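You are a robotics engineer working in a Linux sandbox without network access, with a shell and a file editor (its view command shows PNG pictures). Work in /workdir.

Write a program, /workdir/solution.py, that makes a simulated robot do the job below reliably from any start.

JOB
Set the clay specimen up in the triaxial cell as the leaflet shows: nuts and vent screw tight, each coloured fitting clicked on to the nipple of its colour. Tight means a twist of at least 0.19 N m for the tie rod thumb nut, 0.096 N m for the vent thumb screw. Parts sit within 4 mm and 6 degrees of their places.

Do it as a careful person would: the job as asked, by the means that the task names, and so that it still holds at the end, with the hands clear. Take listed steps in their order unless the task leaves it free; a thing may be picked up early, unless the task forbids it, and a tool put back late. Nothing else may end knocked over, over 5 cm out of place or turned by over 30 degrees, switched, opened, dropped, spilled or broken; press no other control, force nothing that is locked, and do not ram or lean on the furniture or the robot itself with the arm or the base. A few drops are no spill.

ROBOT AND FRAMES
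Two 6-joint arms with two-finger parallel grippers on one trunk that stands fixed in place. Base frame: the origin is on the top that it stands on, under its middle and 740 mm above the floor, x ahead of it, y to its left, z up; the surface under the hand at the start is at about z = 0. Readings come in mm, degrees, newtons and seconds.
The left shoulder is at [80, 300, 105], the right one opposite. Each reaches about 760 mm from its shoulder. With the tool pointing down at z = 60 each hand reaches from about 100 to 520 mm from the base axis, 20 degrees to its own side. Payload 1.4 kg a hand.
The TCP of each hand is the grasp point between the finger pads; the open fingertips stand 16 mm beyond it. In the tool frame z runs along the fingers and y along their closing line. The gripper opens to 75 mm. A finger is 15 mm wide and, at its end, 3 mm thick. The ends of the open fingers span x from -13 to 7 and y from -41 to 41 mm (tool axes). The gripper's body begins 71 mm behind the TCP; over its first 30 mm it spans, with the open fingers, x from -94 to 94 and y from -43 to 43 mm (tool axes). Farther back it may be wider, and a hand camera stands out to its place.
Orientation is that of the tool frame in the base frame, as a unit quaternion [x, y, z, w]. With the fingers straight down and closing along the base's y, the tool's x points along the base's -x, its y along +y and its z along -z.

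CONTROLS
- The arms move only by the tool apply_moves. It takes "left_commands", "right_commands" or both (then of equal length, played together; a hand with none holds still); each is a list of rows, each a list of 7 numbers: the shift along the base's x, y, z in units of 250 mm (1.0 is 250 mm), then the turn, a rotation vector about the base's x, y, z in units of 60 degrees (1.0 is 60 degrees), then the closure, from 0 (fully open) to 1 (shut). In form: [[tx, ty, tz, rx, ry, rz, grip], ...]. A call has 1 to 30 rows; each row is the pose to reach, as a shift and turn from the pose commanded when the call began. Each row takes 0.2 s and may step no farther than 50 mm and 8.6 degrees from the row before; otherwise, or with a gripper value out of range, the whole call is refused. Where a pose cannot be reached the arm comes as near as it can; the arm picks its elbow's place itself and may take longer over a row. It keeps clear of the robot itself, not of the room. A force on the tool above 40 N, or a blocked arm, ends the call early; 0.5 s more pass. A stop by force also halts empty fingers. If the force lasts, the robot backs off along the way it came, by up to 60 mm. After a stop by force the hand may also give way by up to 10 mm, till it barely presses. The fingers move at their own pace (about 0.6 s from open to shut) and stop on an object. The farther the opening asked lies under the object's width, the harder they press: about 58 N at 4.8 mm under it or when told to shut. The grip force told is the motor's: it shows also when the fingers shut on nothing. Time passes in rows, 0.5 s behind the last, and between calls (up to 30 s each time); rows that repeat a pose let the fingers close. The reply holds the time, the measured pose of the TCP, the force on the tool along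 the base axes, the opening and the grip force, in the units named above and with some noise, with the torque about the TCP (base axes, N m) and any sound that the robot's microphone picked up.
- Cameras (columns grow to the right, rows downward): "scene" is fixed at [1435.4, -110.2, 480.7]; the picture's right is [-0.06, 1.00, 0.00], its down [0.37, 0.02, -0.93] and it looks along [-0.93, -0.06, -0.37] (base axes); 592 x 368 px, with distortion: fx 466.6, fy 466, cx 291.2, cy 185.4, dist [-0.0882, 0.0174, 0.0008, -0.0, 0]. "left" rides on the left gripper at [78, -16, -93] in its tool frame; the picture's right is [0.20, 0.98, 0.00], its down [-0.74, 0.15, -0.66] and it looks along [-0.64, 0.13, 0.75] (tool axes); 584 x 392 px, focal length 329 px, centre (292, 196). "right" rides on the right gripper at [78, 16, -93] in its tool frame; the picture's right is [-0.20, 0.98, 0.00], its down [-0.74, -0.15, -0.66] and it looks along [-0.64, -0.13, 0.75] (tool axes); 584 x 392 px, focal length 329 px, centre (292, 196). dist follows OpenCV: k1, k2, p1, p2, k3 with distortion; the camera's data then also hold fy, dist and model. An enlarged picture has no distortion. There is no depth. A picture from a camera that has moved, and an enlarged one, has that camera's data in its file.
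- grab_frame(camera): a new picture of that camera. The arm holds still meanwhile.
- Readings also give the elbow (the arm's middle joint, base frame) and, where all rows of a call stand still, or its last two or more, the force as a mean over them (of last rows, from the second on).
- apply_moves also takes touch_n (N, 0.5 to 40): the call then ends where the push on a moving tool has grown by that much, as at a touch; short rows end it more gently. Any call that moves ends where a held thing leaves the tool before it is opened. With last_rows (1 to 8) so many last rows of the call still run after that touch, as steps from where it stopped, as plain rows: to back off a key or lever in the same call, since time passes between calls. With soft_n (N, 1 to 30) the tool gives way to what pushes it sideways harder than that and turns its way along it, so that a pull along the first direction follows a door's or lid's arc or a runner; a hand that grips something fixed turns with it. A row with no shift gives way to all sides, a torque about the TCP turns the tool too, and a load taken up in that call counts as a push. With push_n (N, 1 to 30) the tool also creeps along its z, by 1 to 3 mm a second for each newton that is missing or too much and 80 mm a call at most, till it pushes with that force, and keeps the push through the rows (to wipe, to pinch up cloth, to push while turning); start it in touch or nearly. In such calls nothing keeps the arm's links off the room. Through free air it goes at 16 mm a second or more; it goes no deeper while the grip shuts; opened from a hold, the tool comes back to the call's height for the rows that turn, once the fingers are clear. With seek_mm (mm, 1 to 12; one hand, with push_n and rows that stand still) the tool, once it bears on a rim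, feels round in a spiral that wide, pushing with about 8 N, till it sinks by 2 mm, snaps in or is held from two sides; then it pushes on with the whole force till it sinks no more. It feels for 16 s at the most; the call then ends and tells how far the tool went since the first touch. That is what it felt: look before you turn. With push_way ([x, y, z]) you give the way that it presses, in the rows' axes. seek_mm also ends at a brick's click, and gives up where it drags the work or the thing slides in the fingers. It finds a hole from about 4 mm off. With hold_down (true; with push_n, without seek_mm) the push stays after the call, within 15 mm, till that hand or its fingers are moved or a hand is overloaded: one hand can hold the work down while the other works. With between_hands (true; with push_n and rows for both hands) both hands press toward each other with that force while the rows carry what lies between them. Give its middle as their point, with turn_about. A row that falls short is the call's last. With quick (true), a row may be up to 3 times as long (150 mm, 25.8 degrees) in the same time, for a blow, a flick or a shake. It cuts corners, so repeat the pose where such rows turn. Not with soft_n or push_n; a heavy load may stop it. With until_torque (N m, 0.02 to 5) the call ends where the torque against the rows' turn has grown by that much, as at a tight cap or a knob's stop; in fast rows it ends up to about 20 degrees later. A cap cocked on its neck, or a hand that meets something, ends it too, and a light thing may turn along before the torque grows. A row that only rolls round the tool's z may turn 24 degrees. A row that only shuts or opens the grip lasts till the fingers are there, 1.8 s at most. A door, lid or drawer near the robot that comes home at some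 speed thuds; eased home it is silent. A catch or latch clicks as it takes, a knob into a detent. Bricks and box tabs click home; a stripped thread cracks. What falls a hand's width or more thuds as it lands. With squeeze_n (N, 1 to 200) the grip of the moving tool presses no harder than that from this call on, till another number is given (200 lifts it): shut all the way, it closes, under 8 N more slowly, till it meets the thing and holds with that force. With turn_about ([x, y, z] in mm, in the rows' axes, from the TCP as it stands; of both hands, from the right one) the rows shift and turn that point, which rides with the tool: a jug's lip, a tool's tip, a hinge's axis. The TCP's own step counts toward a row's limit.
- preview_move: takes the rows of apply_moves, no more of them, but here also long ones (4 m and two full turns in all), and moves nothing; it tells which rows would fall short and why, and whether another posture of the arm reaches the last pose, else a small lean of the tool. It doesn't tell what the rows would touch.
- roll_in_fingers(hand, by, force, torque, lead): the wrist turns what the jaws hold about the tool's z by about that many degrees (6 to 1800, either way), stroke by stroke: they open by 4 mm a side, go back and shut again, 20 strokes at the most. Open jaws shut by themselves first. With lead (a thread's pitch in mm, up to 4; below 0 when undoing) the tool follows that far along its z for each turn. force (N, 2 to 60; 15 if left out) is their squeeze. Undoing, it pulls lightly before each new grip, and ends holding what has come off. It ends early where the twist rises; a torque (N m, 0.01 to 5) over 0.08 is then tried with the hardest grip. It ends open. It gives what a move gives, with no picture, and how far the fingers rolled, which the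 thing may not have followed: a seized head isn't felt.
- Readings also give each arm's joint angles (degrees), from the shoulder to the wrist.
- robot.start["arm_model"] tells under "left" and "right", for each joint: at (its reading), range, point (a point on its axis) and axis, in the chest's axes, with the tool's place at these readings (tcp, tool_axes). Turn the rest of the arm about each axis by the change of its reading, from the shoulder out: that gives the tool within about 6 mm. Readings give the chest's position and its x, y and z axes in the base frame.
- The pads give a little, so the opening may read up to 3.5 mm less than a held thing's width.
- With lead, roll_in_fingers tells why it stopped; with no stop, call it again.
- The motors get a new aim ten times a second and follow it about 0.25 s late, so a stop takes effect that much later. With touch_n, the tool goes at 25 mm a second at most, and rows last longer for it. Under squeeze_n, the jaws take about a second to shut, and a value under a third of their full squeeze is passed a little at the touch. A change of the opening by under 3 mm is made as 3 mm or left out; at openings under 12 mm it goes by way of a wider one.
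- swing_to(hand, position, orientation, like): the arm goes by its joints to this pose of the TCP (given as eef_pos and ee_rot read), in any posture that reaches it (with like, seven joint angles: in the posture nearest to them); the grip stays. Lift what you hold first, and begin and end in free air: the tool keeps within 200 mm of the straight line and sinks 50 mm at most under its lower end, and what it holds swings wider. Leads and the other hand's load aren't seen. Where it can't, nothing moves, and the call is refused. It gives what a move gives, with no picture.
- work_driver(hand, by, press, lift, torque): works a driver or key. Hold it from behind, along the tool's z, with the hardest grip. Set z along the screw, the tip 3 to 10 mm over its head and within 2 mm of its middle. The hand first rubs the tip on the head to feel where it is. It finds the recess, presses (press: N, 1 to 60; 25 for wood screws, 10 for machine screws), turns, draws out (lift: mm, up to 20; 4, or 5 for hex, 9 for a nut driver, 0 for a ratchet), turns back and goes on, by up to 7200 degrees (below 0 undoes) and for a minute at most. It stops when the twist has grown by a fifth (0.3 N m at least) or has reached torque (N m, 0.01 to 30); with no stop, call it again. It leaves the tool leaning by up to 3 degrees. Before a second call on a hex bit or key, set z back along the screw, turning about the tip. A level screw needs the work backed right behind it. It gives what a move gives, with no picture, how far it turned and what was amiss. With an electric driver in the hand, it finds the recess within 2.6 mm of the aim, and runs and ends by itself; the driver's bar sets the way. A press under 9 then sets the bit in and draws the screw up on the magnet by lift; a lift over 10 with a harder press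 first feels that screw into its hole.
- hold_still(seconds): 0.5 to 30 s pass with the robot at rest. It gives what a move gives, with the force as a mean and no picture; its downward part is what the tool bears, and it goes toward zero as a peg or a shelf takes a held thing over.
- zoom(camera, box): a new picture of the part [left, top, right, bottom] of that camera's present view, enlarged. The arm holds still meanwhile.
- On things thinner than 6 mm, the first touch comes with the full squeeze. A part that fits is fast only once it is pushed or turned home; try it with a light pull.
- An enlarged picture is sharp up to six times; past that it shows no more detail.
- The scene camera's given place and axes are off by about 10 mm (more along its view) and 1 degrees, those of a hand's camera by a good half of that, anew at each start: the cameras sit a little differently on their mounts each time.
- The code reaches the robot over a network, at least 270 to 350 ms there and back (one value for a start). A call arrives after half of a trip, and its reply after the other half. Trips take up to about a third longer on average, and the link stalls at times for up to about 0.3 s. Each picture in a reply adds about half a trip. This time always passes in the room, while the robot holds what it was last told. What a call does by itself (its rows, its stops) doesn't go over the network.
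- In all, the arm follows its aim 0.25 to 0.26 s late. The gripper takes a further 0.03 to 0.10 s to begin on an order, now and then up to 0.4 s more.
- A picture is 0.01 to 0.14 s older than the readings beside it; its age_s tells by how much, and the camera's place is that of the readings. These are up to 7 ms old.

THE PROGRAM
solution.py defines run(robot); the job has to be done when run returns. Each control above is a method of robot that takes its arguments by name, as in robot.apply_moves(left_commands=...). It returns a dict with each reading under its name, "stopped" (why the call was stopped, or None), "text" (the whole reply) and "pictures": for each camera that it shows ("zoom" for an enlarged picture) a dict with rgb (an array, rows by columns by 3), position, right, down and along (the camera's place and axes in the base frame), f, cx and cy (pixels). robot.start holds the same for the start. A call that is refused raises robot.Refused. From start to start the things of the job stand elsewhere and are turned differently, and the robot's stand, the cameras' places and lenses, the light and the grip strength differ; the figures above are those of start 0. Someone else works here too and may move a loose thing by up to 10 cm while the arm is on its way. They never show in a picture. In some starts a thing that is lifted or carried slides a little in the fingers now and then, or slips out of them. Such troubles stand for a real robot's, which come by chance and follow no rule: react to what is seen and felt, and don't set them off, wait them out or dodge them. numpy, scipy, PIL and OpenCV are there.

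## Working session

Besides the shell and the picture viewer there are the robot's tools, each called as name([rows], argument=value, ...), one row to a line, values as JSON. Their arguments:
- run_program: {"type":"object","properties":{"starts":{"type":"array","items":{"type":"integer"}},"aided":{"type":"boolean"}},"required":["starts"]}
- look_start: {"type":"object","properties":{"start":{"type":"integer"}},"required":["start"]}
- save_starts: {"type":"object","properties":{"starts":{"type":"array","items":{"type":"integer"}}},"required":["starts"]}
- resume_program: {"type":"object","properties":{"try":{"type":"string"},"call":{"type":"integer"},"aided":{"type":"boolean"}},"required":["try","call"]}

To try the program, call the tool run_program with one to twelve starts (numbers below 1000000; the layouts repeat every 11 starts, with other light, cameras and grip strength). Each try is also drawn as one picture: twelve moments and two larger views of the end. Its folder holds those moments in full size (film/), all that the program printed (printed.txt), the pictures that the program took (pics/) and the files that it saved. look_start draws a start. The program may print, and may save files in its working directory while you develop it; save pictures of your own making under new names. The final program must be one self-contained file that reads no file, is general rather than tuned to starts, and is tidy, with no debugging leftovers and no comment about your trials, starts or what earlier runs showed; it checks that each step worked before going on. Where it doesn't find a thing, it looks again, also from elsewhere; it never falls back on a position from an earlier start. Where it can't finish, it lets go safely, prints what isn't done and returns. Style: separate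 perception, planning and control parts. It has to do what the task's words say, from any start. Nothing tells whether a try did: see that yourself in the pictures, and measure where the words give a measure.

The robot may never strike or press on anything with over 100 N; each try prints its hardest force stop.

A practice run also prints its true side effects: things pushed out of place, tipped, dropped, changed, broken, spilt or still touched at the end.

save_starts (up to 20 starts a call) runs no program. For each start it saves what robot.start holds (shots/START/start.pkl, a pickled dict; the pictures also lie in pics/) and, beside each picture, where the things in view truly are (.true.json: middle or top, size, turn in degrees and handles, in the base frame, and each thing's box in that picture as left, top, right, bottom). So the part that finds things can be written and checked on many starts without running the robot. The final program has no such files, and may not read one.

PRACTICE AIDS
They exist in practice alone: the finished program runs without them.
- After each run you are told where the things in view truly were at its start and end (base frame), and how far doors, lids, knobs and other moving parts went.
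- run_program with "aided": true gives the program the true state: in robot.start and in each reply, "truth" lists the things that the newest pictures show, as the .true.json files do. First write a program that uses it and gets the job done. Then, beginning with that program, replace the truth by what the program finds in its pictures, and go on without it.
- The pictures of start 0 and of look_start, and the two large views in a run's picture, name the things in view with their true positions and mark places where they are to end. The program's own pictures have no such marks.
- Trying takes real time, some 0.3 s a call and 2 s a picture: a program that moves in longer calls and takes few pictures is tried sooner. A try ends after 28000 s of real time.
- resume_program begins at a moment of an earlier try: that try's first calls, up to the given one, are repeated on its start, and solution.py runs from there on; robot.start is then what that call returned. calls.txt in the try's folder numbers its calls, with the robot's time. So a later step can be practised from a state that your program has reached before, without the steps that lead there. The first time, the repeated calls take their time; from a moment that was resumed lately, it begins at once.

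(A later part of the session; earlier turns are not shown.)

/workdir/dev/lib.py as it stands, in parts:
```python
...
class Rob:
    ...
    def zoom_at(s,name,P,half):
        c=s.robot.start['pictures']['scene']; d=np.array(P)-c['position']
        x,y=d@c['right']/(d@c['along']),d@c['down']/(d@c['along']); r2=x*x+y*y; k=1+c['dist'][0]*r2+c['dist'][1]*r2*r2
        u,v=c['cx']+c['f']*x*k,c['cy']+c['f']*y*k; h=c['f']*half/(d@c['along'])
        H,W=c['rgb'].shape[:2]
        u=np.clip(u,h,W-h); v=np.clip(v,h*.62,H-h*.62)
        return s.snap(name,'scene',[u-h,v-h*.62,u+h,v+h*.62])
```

View /workdir/v/a.png

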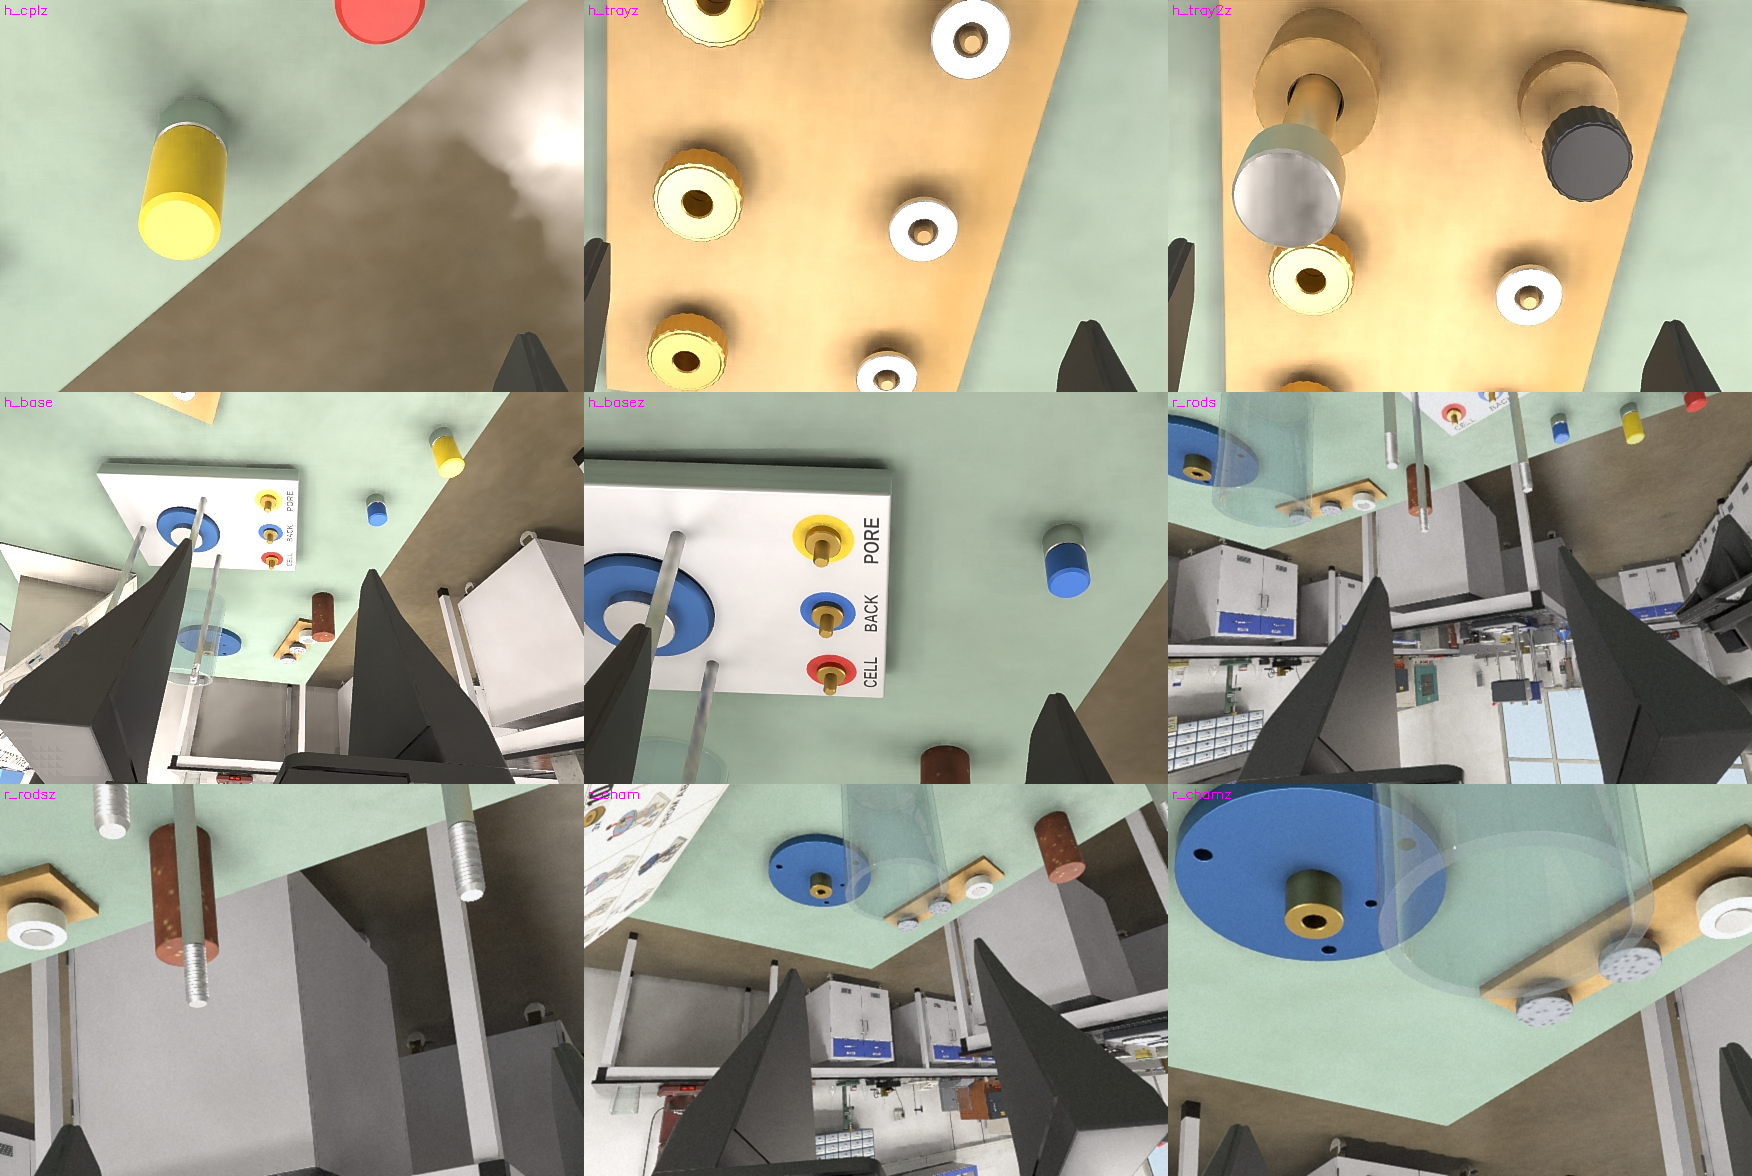

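View /workdir/v/b.png

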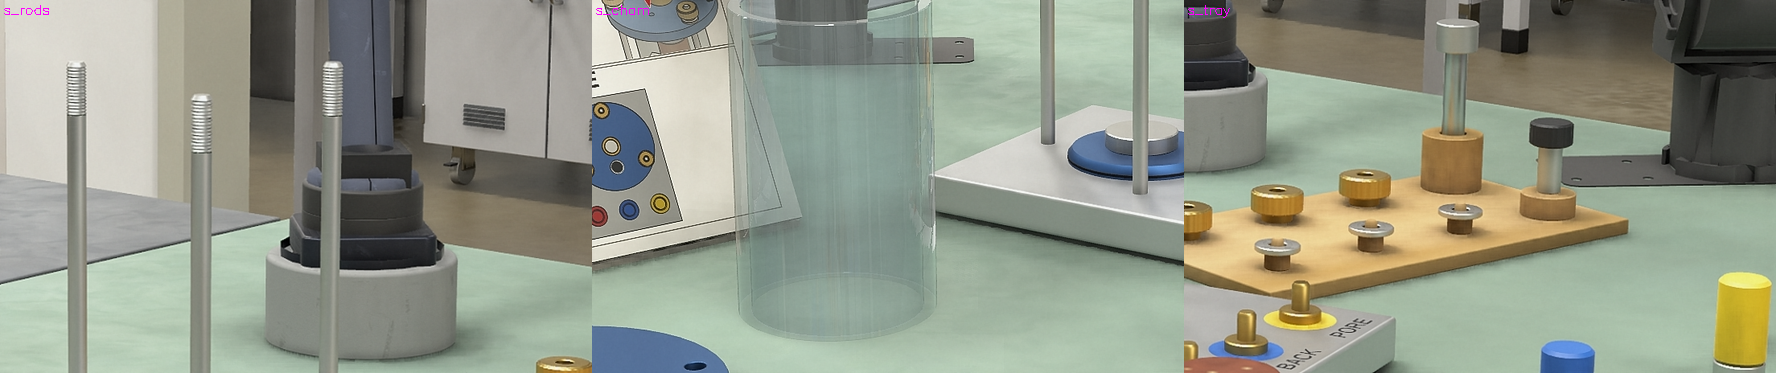

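```bash
mkdir -p /workdir/src; cd /workdir/src; cat > a_geometry.py <<'E'
"""Sets a clay specimen up in a triaxial cell with a two-armed robot."""
import cv2
import numpy as np
from scipy.spatial import ConvexHull
from scipy.spatial.transform import Rotation

# =====================================================================================
# Geometry (millimetres; angles in radians unless a name or comment says degrees)
# =====================================================================================
DEG = np.pi / 180
UP = np.array([0.0, 0.0, 1.0])


def rot_x(a):
    c, s = np.cos(a), np.sin(a)
    return np.array([[1, 0, 0], [0, c, -s], [0, s, c]])


def rot_y(a):
    c, s = np.cos(a), np.sin(a)
    return np.array([[c, 0, s], [0, 1, 0], [-s, 0, c]])


def rot_z(a):
    c, s = np.cos(a), np.sin(a)
    return np.array([[c, -s, 0], [s, c, 0], [0, 0, 1]])


def rot_of(vector):
    return cv2.Rodrigues(np.asarray(vector, float))[0]


def turn_of(rot):
    return Rotation.from_matrix(rot).as_rotvec()


def norm(v):
    return float(np.linalg.norm(v))


def unit(v):
    return np.asarray(v, float) / max(norm(v), 1e-12)


def wrap(angle, period=2 * np.pi):
    return (angle + period / 2) % period - period / 2


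def heading(angle):
    return np.array([np.cos(angle), np.sin(angle), 0.0])


def bearing(v):
    return float(np.arctan2(v[1], v[0]))


def turn_between(a, b):
    """The shortest turn that takes direction a to direction b."""
    axis = np.cross(a, b)
    return unit(axis) * np.arctan2(norm(axis), np.dot(a, b))


class Pose:
    """A rigid transform. a @ b chains two of them; a(points) maps points."""

    def __init__(self, rot=None, pos=(0, 0, 0)):
        self.rot = np.eye(3) if rot is None else np.array(rot, float)
        self.pos = np.array(pos, float)

    def __matmul__(self, other):
        return Pose(self.rot @ other.rot, self.rot @ other.pos + self.pos)

    def __call__(self, points):
        return np.asarray(points, float) @ self.rot.T + self.pos

    def inverse(self):
        return Pose(self.rot.T, -self.rot.T @ self.pos)

    def shifted(self, shift):
        return Pose(self.rot, self.pos + shift)

    def turned(self, turn, about):
        rot = rot_of(turn)
        return Pose(rot @ self.rot, rot @ (self.pos - about) + about)

    def nudged(self, step):
        """This pose after a small shift and turn (six numbers) along its own axes."""
        return self @ Pose(rot_of(step[3:]), step[:3])

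    def step_to(self, other):
        """The six numbers by which this pose has to be nudged to become the other."""
        between = self.inverse() @ other
        return np.r_[between.pos, turn_of(between.rot)]

    def towards(self, other, share):
        return self.nudged(share * self.step_to(other))

    @property
    def axis(self):
        return self.rot[:, 2]

    @property
    def yaw(self):
        return bearing(self.rot[:, 0])

    @property
    def lean(self):
        return float(np.arccos(np.clip(self.rot[2, 2], -1, 1)))


def upright(pos, yaw=0.0):
    return Pose(rot_z(yaw), pos)


class Frame:
    """A pose that may ride on another frame and that a fit may change."""

    def __init__(self, local, parent=None):
        self.local, self.parent = local, parent

    @property
    def pose(self):
        return self.local if self.parent is None else self.parent.pose @ self.local

    def chain(self):
        return [self] + (self.parent.chain() if self.parent else [])

    def attach(self, parent):
        """Makes the frame ride on another one from where it is now."""
        self.local = self.pose if parent is None else parent.pose.inverse() @ self.pose
        self.parent = parent


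class Shape:
    """Upright cylinders and convex blocks, with the edges that they show in a picture."""

    def __init__(self):
        self.drums = []   # solid cylinders: x, y, radius, foot, top
        self.blocks = []  # convex solids: rows of plane equations
        self.rims = []    # level circles: x, y, radius, height
        self.walls = []   # outlines of cylinders: x, y, radius, foot, top
        self.lines = []   # straight edges: both ends
        self.corners = []  # the blocks' corner points

    def drum(self, radius, foot, top, at=(0, 0), rims=(True, True), solid=True):
        self.walls.append((*at, radius, foot, top))
        if solid:
            self.drums.append((*at, radius, foot, top))
        for height, shown in zip((foot, top), rims):
            if shown:
                self.rim(radius, height, at)
        return self

    def rim(self, radius, height, at=(0, 0)):
        self.rims.append((*at, radius, height))
        return self

    def block(self, corners):
        planes = ConvexHull(corners).equations
        self.blocks.append(np.unique(planes.round(5), axis=0))
        self.corners.append(np.array(corners, float))
        return self

    def box(self, low, high, edges=True):
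        corners = np.array([[x, y, z] for z in (low[2], high[2]) for x, y in (
            (low[0], low[1]), (high[0], low[1]), (high[0], high[1]), (low[0], high[1]))], float)
        if edges:
            self.lines += [(corners[4 + i], corners[4 + (i + 1) % 4]) for i in range(4)]
        return self.block(corners)

    def edge_points(self, eye, focal, spacing):
        """Points about `spacing` pixels apart on the edges, with tangents and edge numbers."""
        points, tangents = [], []

        def count(length, middle, least, most):
            return int(np.clip(length * focal / max(norm(middle - eye), 20) / spacing, least, most))

        for x, y, radius, z in self.rims:
            n = count(2 * np.pi * radius, np.array([x, y, z]), 8, 120)
            angle = np.arange(n) * 2 * np.pi / n
            cos, sin = np.cos(angle), np.sin(angle)
            points.append(np.c_[x + radius * cos, y + radius * sin, np.full(n, z)])
            tangents.append(np.c_[-sin, cos, np.zeros(n)])
        lines = list(self.lines)
        for x, y, radius, foot, top in self.walls:
            way = eye - (x, y, eye[2])
            half = np.arccos(min(1.0, radius / max(norm(way), 1e-6)))
            for side in (-1, 1):
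                at = radius * heading(bearing(way) + side * half) + (x, y, 0)
                lines.append((at + foot * UP, at + top * UP))
        for a, b in lines:
            n = count(norm(b - a), (a + b) / 2, 1, 80)
            points.append(a + np.outer((np.arange(n) + 0.5) / n, b - a))
            tangents.append(np.tile(unit(b - a), (n, 1)))
        numbers = np.concatenate([np.full(len(p), i) for i, p in enumerate(points)])
        return np.vstack(points), np.vstack(tangents), numbers

    def hides(self, eye, points, grow):
        """Which points the solids, grown by `grow`, hide from the eye."""
        ray = points - eye
        ray[np.abs(ray) < 1e-9] = 1e-9
        hidden = np.zeros(len(points), bool)
        square = ray[:, 0] ** 2 + ray[:, 1] ** 2
        for x, y, radius, foot, top in self.drums:
            off = eye[:2] - (x, y)
            middle = -(ray[:, :2] @ off) / square
            room = middle ** 2 - (off @ off - (radius + grow) ** 2) / square
            half = np.sqrt(np.maximum(room, 0))
            a, b = (foot - grow - eye[2]) / ray[:, 2], (top + grow - eye[2]) / ray[:, 2]
            enter = np.maximum(np.maximum(middle - half, np.minimum(a, b)), 0)
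            hidden |= enter < np.minimum(np.minimum(middle + half, np.maximum(a, b)), 1)
        for planes in self.blocks:
            slope = ray @ planes[:, :3].T
            slope[np.abs(slope) < 1e-9] = 1e-9
            cross = (grow - planes[:, :3] @ eye - planes[:, 3]) / slope
            enter = np.maximum(np.where(slope < 0, cross, 0).max(axis=1), 0)
            hidden |= enter < np.minimum(np.where(slope > 0, cross, 1).min(axis=1), 1)
        return hidden

    def distance(self, points):
        """How far the points lie outside the solids (negative inside)."""
        nearest = np.full(len(points), 1e4)
        for x, y, radius, foot, top in self.drums:
            out = np.hypot(points[:, 0] - x, points[:, 1] - y) - radius
            off = np.maximum(foot - points[:, 2], points[:, 2] - top)
            gap = np.where((out > 0) & (off > 0), np.hypot(out, off), np.maximum(out, off))
            nearest = np.minimum(nearest, gap)
        for planes in self.blocks:
            nearest = np.minimum(nearest, (points @ planes[:, :3].T + planes[:, 3]).max(axis=1))
        return nearest


class Body(Frame):
    """A shape in a place."""

    def __init__(self, name, shape, local, parent=None):
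        super().__init__(local, parent)
        self.name, self.shape = name, shape
E
cat > d_fit.py <<'E'


# =====================================================================================
# Perception: fitting the models' edges to pictures
# =====================================================================================
class View:
    """A picture without distortion and the frame (right, down, along) of its camera."""

    def __init__(self, picture, frame):
        self.rgb = np.asarray(picture['rgb'])
        self.focal = float(picture['f'])
        self.centre = np.array([picture['cx'], picture['cy']], float) - PIXEL_OFFSET
        self.size = np.array(self.rgb.shape[1::-1])
        self.frame = frame
        self.smooth = cv2.GaussianBlur(self.rgb.astype(np.float32), (0, 0), 0.7)
        self.screens = []

    def project(self, points):
        seen = self.frame.pose.inverse()(points)
        return seen[..., :2] / np.maximum(seen[..., 2:], 1e-3) * self.focal + self.centre

    def scale(self, point):
        """Pixels to the millimetre at a point."""
        return self.focal / max(self.frame.pose.inverse()(point)[2], 20)

    def on_level(self, pixel, height):
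        """The point at a given height that a pixel shows."""
        pose = self.frame.pose
        ray = pose.rot @ np.r_[(np.asarray(pixel) - self.centre) / self.focal, 1]
        return pose.pos + ray * (height - pose.pos[2]) / ray[2]

    def sample(self, pixels, image=None):
        pixels = pixels.astype(np.float32)
        return cv2.remap(self.smooth if image is None else image, pixels[..., 0], pixels[..., 1],
                         cv2.INTER_LINEAR, borderMode=cv2.BORDER_REPLICATE)


def camera_pose(picture):
    axes = np.array([picture['right'], picture['down'], picture['along']], float).T
    return Pose(Rotation.from_matrix(axes).as_matrix(), picture['position'])


class Edges:
    """The points on a body's edges that a view should show, and the edges found near them."""

    def __init__(self, view, body, screens, spacing=4.0):
        self.view, self.body = view, body
        eye, pose = view.frame.pose.pos, body.pose
        local, tangents, numbers = body.shape.edge_points(pose.inverse()(eye), view.focal, spacing)
        points = pose(local)
        pixels = view.project(points)
        along = (view.project(pose(local + 0.1 * tangents)) - pixels)
        length = np.linalg.norm(along, axis=1)
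        keep = ((pixels > 3) & (pixels < view.size - 4)).all(axis=1)
        keep &= ((points - eye) @ view.frame.pose.axis > 20) & (length > 1e-6)
        for screen in {body, *screens, *view.screens}:
            if keep.any():
                back = screen.pose.inverse()
                grow = 2.0 if screen in view.screens and screen is not body else -0.25
                keep[keep] = ~screen.shape.hides(back(eye), back(points[keep]), grow)
        self.local, self.pixels, self.numbers = local[keep], pixels[keep], numbers[keep]
        self.along = along[keep] / length[keep, None]
        self.normals = self.along[:, ::-1] * (1, -1)
        self.offsets = self.strength = np.zeros((len(self.local), 1))

    def __len__(self):
        return len(self.local)

    def search(self, reach):
        """Finds the three best steps in colour across each edge point."""
        steps = np.arange(-reach - 1.5, reach + 1.6, 0.5)
        across = self.pixels[:, None] + steps[None, :, None] * self.normals[:, None]
        profile = sum(self.view.sample(across + k * self.along[:, None]) for k in (-1.3, 0, 1.3)) / 3
        slope = np.linalg.norm(profile[:, 2:] - profile[:, :-2], axis=2)
        left, middle, right = slope[:, :-2], slope[:, 1:-1], slope[:, 2:]
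        peaks = np.where((middle >= left) & (middle > right), middle, 0)
        place = steps[2:-2] + 0.25 * (left - right) / np.minimum(left - 2 * middle + right, -1e-6)
        best = np.argsort(-peaks, axis=1)[:, :3]
        self.strength = np.take_along_axis(peaks, best, 1)
        self.offsets = np.where(self.strength > 0, np.take_along_axis(place, best, 1), 99)

    def misfit(self, width):
        """Each point's distance from its likeliest edge, and the trust in that edge."""
        moved = ((self.view.project(self.body.pose(self.local)) - self.pixels) * self.normals).sum(axis=1)
        gaps = self.offsets - moved[:, None]
        clear = np.clip((self.strength - 2.0) / 6.0, 0, 1)
        rank = np.sqrt(self.strength / np.maximum(self.strength.max(axis=1, keepdims=True), 1e-6))
        trust = clear * rank / (1 + (gaps / width) ** 2) ** 2
        pick = trust.argmax(axis=1)[:, None]
        return np.take_along_axis(gaps, pick, 1)[:, 0], np.take_along_axis(trust, pick, 1)[:, 0]

    def slopes(self, frame):
        """How the points move across their edges, in pixels, as a frame is nudged."""
        sign = (frame in self.body.chain()) - (frame in self.view.frame.chain())
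        if sign == 0:
            return None
        return sign * pixel_slopes(self.view, self.body.pose(self.local), self.normals, frame.pose)


def pixel_slopes(view, points, normals, pose):
    camera = view.frame.pose
    seen = camera.inverse()(points)
    inward = -(normals * seen[:, :2]).sum(axis=1) / seen[:, 2]
    pull = (np.c_[normals, inward] * (view.focal / seen[:, 2:])) @ camera.rot.T
    return np.c_[pull @ pose.rot, np.cross(points - pose.pos, pull) @ pose.rot]


def spread(shift, turn):
    """A covariance from standard deviations in millimetres and degrees (0 holds an axis)."""
    sigma = np.r_[np.broadcast_to(shift, 3), np.broadcast_to(turn, 3) * DEG]
    return np.diag(np.maximum(sigma, 1e-6) ** 2)


class Fit:
    """Moves the free frames until the bodies' edges lie on the edges in the views.

    `sights` pairs each view with the bodies to look for in it. `free` gives for each frame
    that may move the covariance of its present pose. `screens` are things that may hide edges.
    """

    def __init__(self, sights, free, screens=()):
        self.sights, self.frames, self.screens = sights, list(free), list(screens)
        self.priors = [frame.local for frame in self.frames]
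        self.stiffness = np.zeros((6 * len(free),) * 2)
        for i, covariance in enumerate(free.values()):
            self.stiffness[6 * i:6 * i + 6, 6 * i:6 * i + 6] = np.linalg.inv(covariance)
        self.information = self.stiffness
        self.edges = []

    def gather(self, spacing=4.0):
        found = [Edges(view, body, [*bodies, *self.screens], spacing)
                 for view, bodies in self.sights for body in bodies]
        self.edges = [edges for edges in found if len(edges)]

    def slopes(self, edges):
        rows = np.zeros((len(edges), 6 * len(self.frames)))
        for i, frame in enumerate(self.frames):
            part = edges.slopes(frame)
            if part is not None:
                rows[:, 6 * i:6 * i + 6] = part
        return rows

    def drift(self):
        return np.concatenate([prior.step_to(frame.local) for prior, frame in zip(self.priors, self.frames)])

    def apply(self, step):
        for i, frame in enumerate(self.frames):
            frame.local = frame.local.nudged(step[6 * i:6 * i + 6])

    def improve(self, width):
        information, pull = self.stiffness.copy(), -self.stiffness @ self.drift()
        for edges in self.edges:
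            gaps, trust = edges.misfit(width)
            rows = self.slopes(edges)
            # Points on one edge share the model's error, so a long edge counts for less per point.
            crowd = np.bincount(edges.numbers, trust)[edges.numbers]
            shared = EDGE_ERROR * edges.view.scale(edges.body.pose(edges.local.mean(axis=0)))
            weight = trust / (PIXEL_NOISE ** 2 + (shared ** 2 + PIXEL_BIAS ** 2) * crowd / 4)
            information += rows.T @ (rows * weight[:, None])
            pull += rows.T @ (weight * gaps)
        self.information = information
        self.apply(np.linalg.solve(information, pull))

    def refine(self, reaches=(6, 4, 2.5, 2)):
        for reach in reaches:
            self.gather()
            for edges in self.edges:
                edges.search(reach)
            for width in (0.9, 0.65, 0.5):
                self.improve(width * reach)
        return self

    def covariance(self, frame):
        i = 6 * self.frames.index(frame)
        return np.linalg.inv(self.information)[i:i + 6, i:i + 6]

    def support(self, body=None, view=None):
        """The share of the expected edge points that were found, and their number."""
        hits = [edges.misfit(1.5)[1] > 0.25 for edges in self.edges
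                if body in (None, edges.body) and view in (None, edges.view)]
        hits = np.concatenate(hits) if hits else np.zeros(0)
        return float(hits.sum() / max(len(hits), 1)), int(hits.sum())
E
cat > ../dev/build.py <<'E'
import glob,sys
parts=sorted(glob.glob('/workdir/src/[a-z]_*.py'))
txt=''.join(open(p).read() for p in parts)
open('/workdir/dev/sol.py','w').write(txt)
if len(sys.argv)>1: open('/workdir/solution.py','w').write(txt)
E
cat > c_consts.py <<'E'

PIXEL_OFFSET = 0.5
EDGE_ERROR = 0.12
PIXEL_NOISE = 0.4
PIXEL_BIAS = 0.2
E
cd ../dev; python3 build.py; cat > tools.py <<'E'
import sys; sys.path.insert(0,'/workdir/dev')
from sol import *
import pickle, json
np.set_printoptions(precision=2,suppress=True,linewidth=170)
def draw(view,bodies,screens=(),sc=1,color=None):
    im=cv2.resize(view.rgb[:,:,::-1].copy(),None,fx=sc,fy=sc,interpolation=cv2.INTER_CUBIC)
    for b in bodies:
        e=Edges(view,b,[*bodies,*screens],4)
        if not len(e): continue
        e.search(2); g,t=e.misfit(1.5)
        for p,k in zip(e.pixels,t):
            p=((p+.5)*sc-.5).round().astype(int)
            cv2.circle(im,tuple(p.tolist()),1 if sc>1 else 0,color or ((255,0,255) if k>.25 else (0,0,255)),-1)
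    return im
def sheet(name,ims,cols=3):
    h=max(i.shape[0] for i in ims); w=max(i.shape[1] for i in ims)
    M=np.zeros((h*((len(ims)+cols-1)//cols),w*cols,3),np.uint8)
    for k,i in enumerate(ims): M[k//cols*h:k//cols*h+i.shape[0],k%cols*w:k%cols*w+i.shape[1]]=i
    cv2.imwrite(f'/workdir/v/{name}.png',M)
def loadlog(run):
    import glob
    d=glob.glob(f'/workdir/runs/{run:03d}_*')[0]
    L=pickle.load(open(d+'/log.pkl','rb'))
    for l in L: l['pic']['rgb']=cv2.imread(f"{d}/{l['name']}.png")[:,:,::-1].copy()
    return {l['name']:l for l in L},d
def shift_search(view,bodies,reach,screens=(),blur=2.0):
    g=cv2.GaussianBlur(view.rgb.astype(np.float32),(0,0),1.0)
    gx,gy=cv2.Sobel(g,cv2.CV_32F,1,0)/8,cv2.Sobel(g,cv2.CV_32F,0,1)/8
    mag=np.sqrt((gx**2+gy**2).sum(2))
    maps=[]
    for k in range(8):
        a=k*np.pi/8; d=np.linalg.norm(gx*np.cos(a)+gy*np.sin(a),axis=2)
        m=(d/(mag+1e-3))**8*np.clip((mag-2)/10,0,1)
        m=cv2.GaussianBlur(m,(0,0),blur); m-=cv2.GaussianBlur(m,(0,0),4*blur)
        maps.append(np.pad(m,reach))
    S=np.zeros((2*reach+1,)*2,np.float32)
    for b in bodies:
        e=Edges(view,b,[*bodies,*screens],5)
        for p,n in zip(e.pixels.round().astype(int),e.normals):
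            S+=maps[int(round(np.arctan2(n[1],n[0])/np.pi*8))%8][p[1]:p[1]+2*reach+1,p[0]:p[0]+2*reach+1]
    i=np.unravel_index(S.argmax(),S.shape)
    return np.array([i[1]-reach,i[0]-reach]),S.max()
E
cat > dims.py <<'E'
from tools import *
P=dict(ph=20,cy=27.5,rodR=58,rodr=4,spr=39,spz=26,pedr=19,pedz=34,ny=-100,nx=50,ringr=15,flr=9,flz=25,nr=3.5,nz=38,
 hz=12,bossr=15,bosst=35,holer=5,ventr=4,venty=-32,borer=6.5,cr=10.5,cz=14,ccr=10,czt=33,sz=49,padz=30,butr=11,restr=13,rl=100,rw=28,
 nutr=13.5,nut0=12,nut1=23,nuth=4.5,wr=11,wh=5.2,ramr=6,ramhr=11,ramz=84,rsr=15,rsz=36,vr=5,vhr=10,vz=45,vsr=13,vsz=18,tl=115,tw=60,chr=45,chi=40,wpr=6)
def shapes(P):
    g=lambda k:P[k]
    S={}
    b=Shape().box((-80,-107.5,0),(80,107.5,P['ph']))
    cy=P['cy']*SGN
    for a in (90,210,330):
        at=(P['rodR']*np.cos(a*DEG),cy+SGN*P['rodR']*np.sin(a*DEG))
        b.drum(P['rodr'],P['ph'],197,at,(True,False))
    b.drum(P['spr'],P['ph'],P['spz'],(0,cy)).drum(P['pedr'],P['spz'],P['pedz'],(0,cy))
    for k in (-1,0,1):
        at=(k*P['nx'],cy+SGN*P['ny'])
        b.rim(P['ringr'],P['ph'],at).drum(P['flr'],P['ph'],P['flz'],at).drum(P['nr'],P['flz'],P['nz'],at,(False,True))
    S['triaxial cell base']=b
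    h=Shape().drum(70,0,P['hz']).drum(P['bossr'],P['hz'],P['bosst']).rim(P['borer'],P['bosst']).rim(P['ventr'],P['hz'],(0,SGN*P['venty']))
    for a in (90,210,330): h.rim(P['holer'],P['hz'],(P['rodR']*np.cos(a*DEG),SGN*P['rodR']*np.sin(a*DEG)))
    S['cell head']=h
    S['porous disc']=Shape().drum(19,0,8)
    S['loading pad']=Shape().drum(19,0,P['padz']-16).drum(P['butr'],P['padz']-16,16,rims=(False,True))
    S['triaxial specimen']=Shape().drum(19,0,76)
    S['cell chamber']=Shape().drum(P['chr'],0,142,solid=False).rim(P['chi'],142).rim(P['chi'],0)
    for n,t in (('cell line coupler','czt'),('back line coupler','czt'),('pore pressure sensor','sz')):
        S[n]=Shape().drum(P['cr'],0,P['cz']).drum(P['ccr'],P['cz'],P[t],rims=(False,True))
    S['tie rod thumb nut']=Shape().drum(P['nutr'],P['nut0']-8,P['nut1']-8).rim(P['nuth'],16)
    S['tie rod washer']=Shape().drum(P['wr'],0,3).rim(P['wh'],3)
    S['loading ram']=Shape().drum(P['ramr'],P['rsz']-8,P['ramz']-8,rims=(False,False)).drum(P['ramhr'],P['ramz']-8,90).drum(P['rsr'],0,P['rsz']-8)
    S['vent thumb screw']=Shape().drum(P['vr'],P['vsz']-12,P['vz']-12,rims=(False,False)).drum(P['vhr'],P['vz']-12,45).drum(P['vsr'],-4,P['vsz']-12)
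    S['disc rest']=Shape().box((-P['rl'],-P['rw'],0),(P['rl'],P['rw'],8))
    S['tray']=Shape().box((-P['tl'],-P['tw'],0),(P['tl'],P['tw'],8))
    return S
SGN=1
def setup(run=7):
    L,d=loadlog(run)
    T=pickle.load(open(d+'/truth.pkl','rb'))
    S=shapes(P)
    B=[Body(t['name'],S[t['name']],upright([*t['centre'][:2],t['foot_top_z'][0]],t['yaw']*DEG)) for t in T if t['name'] in S]
    B.append(Body('disc rest',S['disc rest'],upright([772,-209,0],128*DEG)))
    B.append(Body('tray',S['tray'],upright([200,69,0],121*DEG)))
    scene=Frame(camera_pose(L['s_full']['pic']))
    V={}
    for n,l in L.items():
        if l['cam']=='scene': V[n]=View(l['pic'],scene)
        else: V[n]=View(l['pic'],V[n[:-1]].frame if n.endswith('z') else Frame(camera_pose(l['pic'])))
    return B,V,scene
if __name__=='__main__':
    B,V,scene=setup()
    for n,v in V.items():
        if n=='s_full' or (n[0]!='s' and n[-1]!='z'):
            s,sc=shift_search(v,B,60)
            v.frame.local=v.frame.local.nudged([0,0,0,s[1]/v.focal,-s[0]/v.focal,0])
            f=Fit([(v,B)],{v.frame:spread(15,3)}).refine((8,8,6,6,4,3,2))
            print(n,s,sc,f.support())
    sheet('a',[draw(V[n],B) for n in ('s_base2','s_head','s_tray','s_disc','h_cpl','h_tray','h_base','r_rods','r_cham')])
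E
python3 dims.py
```

```text
s_full [-12  -6] 131.93498 (0.9644194756554307, 1030)
h_cpl [-9  9] 21.580652 (0.5661016949152542, 167)
h_tray [2 6] 66.496765 (0.4390467461044913, 479)
h_tray2 [-3 -5] 50.19757 (0.4086294416243655, 483)
h_base [-1 12] 80.37817 (0.8097731239092496, 928)
r_rods [ -4 -31] 77.99198 (0.6988416988416989, 543)
r_cham [  4 -26] 90.91949 (0.9228395061728395, 598)
```

View /workdir/v/a.png

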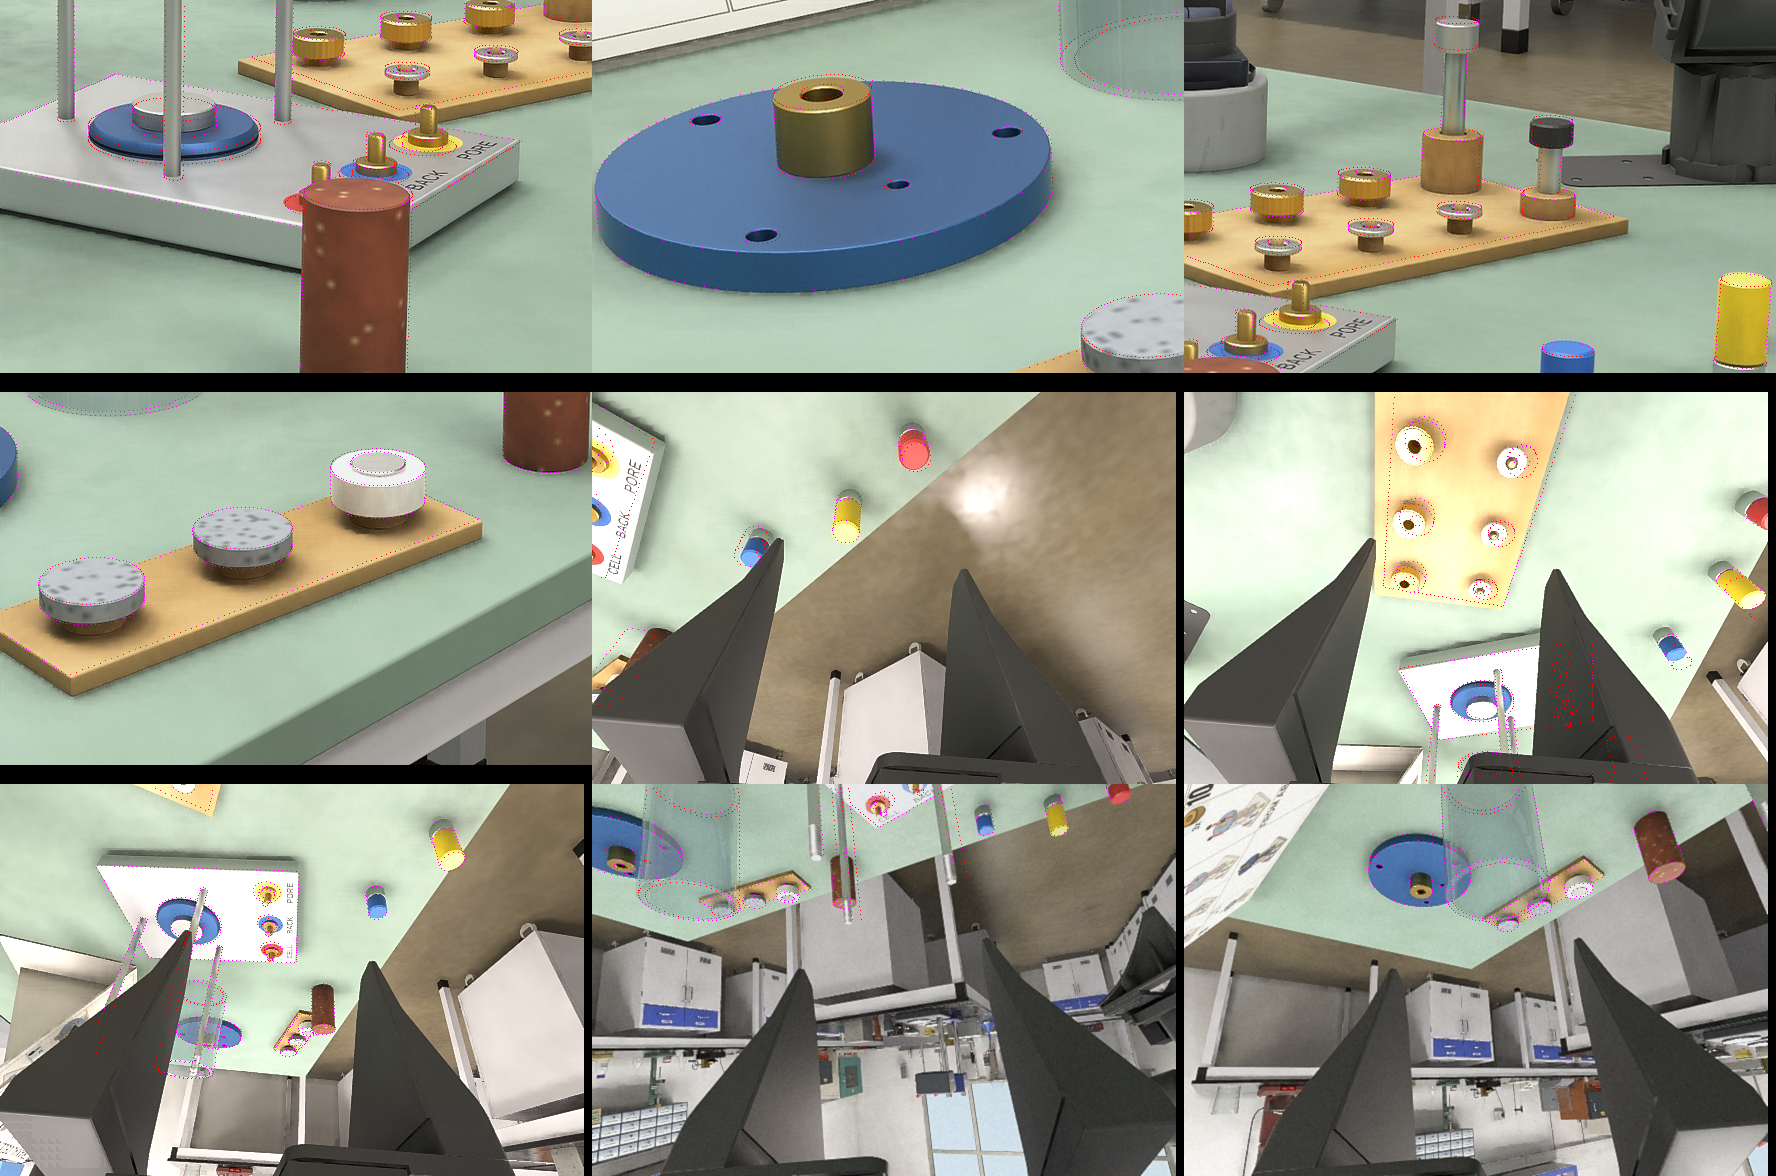

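```bash
cd /workdir/dev; cat > dims2.py <<'E'
from dims import *
import dims
P.update(tl=114,tw=65,rw=30,rl=100,pedz=36,nz=40,ny=-102)
def shape_fit(f,B,P,keys,shapes,reach,views=(),sig=1.0):
    f.gather()
    for e in f.edges: e.search(reach)
    n=6*len(f.frames); m=len(keys)+len(views)
    H=np.zeros((n+m,n+m)); g=np.zeros(n+m); H[:n,:n]=f.stiffness; g[:n]=-f.stiffness@f.drift()
    H[n:,n:]+=np.eye(m)/sig**2
    S0=shapes(P); SS=[shapes({**P,k:P[k]+1e-4}) for k in keys]
    for e in f.edges:
        gaps,trust=e.misfit(.7*reach); rows=np.zeros((len(e),n+m)); rows[:,:n]=f.slopes(e)
        eye=e.body.pose.inverse()(e.view.frame.pose.pos)
        L0=S0[e.body.name].edge_points(eye,e.view.focal,4)[0]
        from scipy.spatial import cKDTree
        idx=cKDTree(L0).query(e.local)[1]
        u0=e.view.project(e.body.pose(e.local))
        for j,S in enumerate(SS):
            L1=S[e.body.name].edge_points(eye,e.view.focal,4)[0]
            if L1.shape==L0.shape and np.abs(L1-L0).max()>0:
                rows[:,n+j]=((e.view.project(e.body.pose(L1[idx]))-u0)*e.normals).sum(1)/1e-4
        for j,vs in enumerate(views):
            if e.view in vs: rows[:,n+len(keys)+j]=((u0-e.view.centre)*e.normals).sum(1)*.01
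        crowd=np.bincount(e.numbers,trust)[e.numbers]
        w=trust/(.16+.1*crowd/4)
        H+=rows.T@(rows*w[:,None]); g+=rows.T@(w*gaps)
    d=np.linalg.solve(H,g); f.apply(d[:n]); sd=np.sqrt(np.diag(np.linalg.inv(H)))[n:]
    for j,k in enumerate(keys): P[k]+=d[n+j]
    for j,vs in enumerate(views):
        for v in vs: v.focal*=1+.01*d[n+len(keys)+j]
    S=shapes(P)
    for b in B: b.shape=S[b.name]
    return dict(zip(keys,sd))
if __name__=='__main__':
    B,V,scene=setup()
    for n,v in V.items():
        if n=='s_full' or (n[0]!='s' and n[-1]!='z'):
            s,sc=shift_search(v,B,60)
            v.frame.local=v.frame.local.nudged([0,0,0,s[1]/v.focal,-s[0]/v.focal,0])
            f=Fit([(v,B)],{v.frame:spread(15,3)}).refine((16,16,12,12,8,8,6,6,4,3,2) if n!='s_full' else (3,2))
            print(n,s,sc,f.support())
    use=[v for n,v in V.items() if n not in('r_rods','r_rodsz','s_full')]
    free={v.frame:spread(30,5) for v in use}
    free.update({b:spread((.3,.3,.3 if 'washer' in b.name or 'vent' in b.name else 0),(0,0,.3)) for b in B})
    free[B[-1]]=spread((3,3,0),(0,0,.5))
    f=Fit([(v,B) for v in use],free)
    hv=[[V[n] for n in V if n[0]==c] for c in 'hrs']
    for r in (6,6,5,4,4,3,3,2,2,2):
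        sd=shape_fit(f,B,P,list(P),shapes,r,hv)
    print({k:(round(float(P[k]),2),round(float(sd[k]),2)) for k in P})
    print([v[0].focal for v in hv], loadlog(7)[0]['s_full']['pic']['f'])
    for b,p in zip(f.frames,f.priors):
        if isinstance(b,Body): print(b.name,b.local.pos,round(b.local.yaw/DEG,2))
    print(scene.local.pos,camera_pose(loadlog(7)[0]['s_full']['pic']).step_to(scene.local)/[1,1,1,DEG,DEG,DEG])
    pickle.dump((P,[(b.name,b.local.rot,b.local.pos) for b in B]),open('dims.pkl','wb'))
    sheet('a',[draw(V[n],B,sc=1.5) for n in ('s_base2','s_tray','h_trayz','h_basez')],2)
E
time python3 dims2.py
```

```text
s_full [-12  -6] 133.22008 (0.9654205607476636, 1033)
h_cpl [-10  19] 22.341774 (0.5589225589225589, 166)
h_tray [2 5] 58.965073 (0.683408071748879, 762)
h_tray2 [-3 -5] 63.03898 (0.7326906222611744, 836)
h_base [-2 12] 77.820816 (0.8392701998262381, 966)
r_rods [ -4 -31] 79.099434 (0.8819095477386935, 702)
r_cham [  4 -26] 92.11974 (0.9171779141104295, 598)
{'ph': (22.35, 0.03), 'cy': (28.08, 0.05), 'rodR': (58.23, 0.02), 'rodr': (3.8, 0.01), 'spr': (38.31, 0.04), 'spz': (28.9, 0.05), 'pedr': (18.83, 0.04), 'pedz': (37.8, 0.06), 'ny': (-102.28, 0.03), 'nx': (52.18, 0.04), 'ringr': (15.4, 0.04), 'flr': (8.92, 0.02), 'flz': (26.57, 0.04), 'nr': (3.81, 0.02), 'nz': (38.68, 0.04), 'hz': (12.79, 0.04), 'bossr': (14.92, 0.03), 'bosst': (34.63, 0.05), 'holer': (4.39, 0.04), 'ventr': (3.14, 0.08), 'venty': (-33.2, 0.11), 'borer': (6.06, 0.07), 'cr': (10.44, 0.02), 'cz': (14.56, 0.05), 'ccr': (10.35, 0.02), 'czt': (32.68, 0.05), 'sz': (48.88, 0.07), 'padz': (29.5, 0.06), 'butr': (10.66, 0.05), 'restr': (13.0, 1.0), 'rl': (100.01, 0.07), 'rw': (30.2, 0.06), 'nutr': (13.18, 0.02), 'nut0': (14.12, 0.04), 'nut1': (23.48, 0.04), 'nuth': (4.44, 0.03), 'wr':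 (10.71, 0.02), 'wh': (4.67, 0.03), 'ramr': (6.0, 0.03), 'ramhr': (11.04, 0.02), 'ramz': (84.05, 0.09), 'rsr': (16.05, 0.02), 'rsz': (37.91, 0.08), 'vr': (5.99, 0.04), 'vhr': (10.87, 0.02), 'vz': (45.89, 0.1), 'vsr': (14.05, 0.03), 'vsz': (19.58, 0.08), 'tl': (118.59, 0.09), 'tw': (65.08, 0.03), 'chr': (45.21, 0.02), 'chi': (38.99, 0.04), 'wpr': (6.0, 1.0)}
[np.float64(328.8457249719888), np.float64(327.30585437476367), np.float64(441.3183121570168)] 443.8
triaxial cell base [409.06 -94.28  -0.  ] 144.62
porous disc [ 816.1  -264.17   16.  ] 128.0
porous disc [ 772.39 -209.     16.  ] 128.0
triaxial specimen [648.76 -73.41  -0.  ] 166.0
loading pad [ 729.07 -153.72   16.  ] 128.0
cell chamber [ 543.98 -268.63    0.  ] 119.0
cell head [ 668.27 -376.14    0.  ] 140.82
loading ram [122.23 129.8    8.  ] 121.0
tie rod thumb nut [216.6 -26.8   8. ] 121.0
tie rod thumb nut [185.58  24.8    8.  ] 121.0
tie rod thumb nut [154.57  76.34   8.  ] 121.0
vent thumb screw [182.5  165.99  12.14] 121.0
cell line coupler [400.34 222.99   0.  ] 120.0
back line coupler [493.1   89.62   0.  ] 119.0
pore pressure sensor [453.33 174.2    0.  ] 161.0
tie rod washer [276.64   9.55  17.32] 121.0
tie rod washer [245.66  61.12  17.32] 121.0
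tie rod washer [214.62 112.76  17.29] 121.0
disc rest [ 773.19 -209.02   -0.  ] 128.07
tray [200.92  67.01   0.  ] 121.01
[1520.58 -211.41  358.3 ] [  7.65   6.61 -14.72  -0.34   1.04   0.65]
real	0m30.474s
user	0m53.480s
sys	0m0.245s
```

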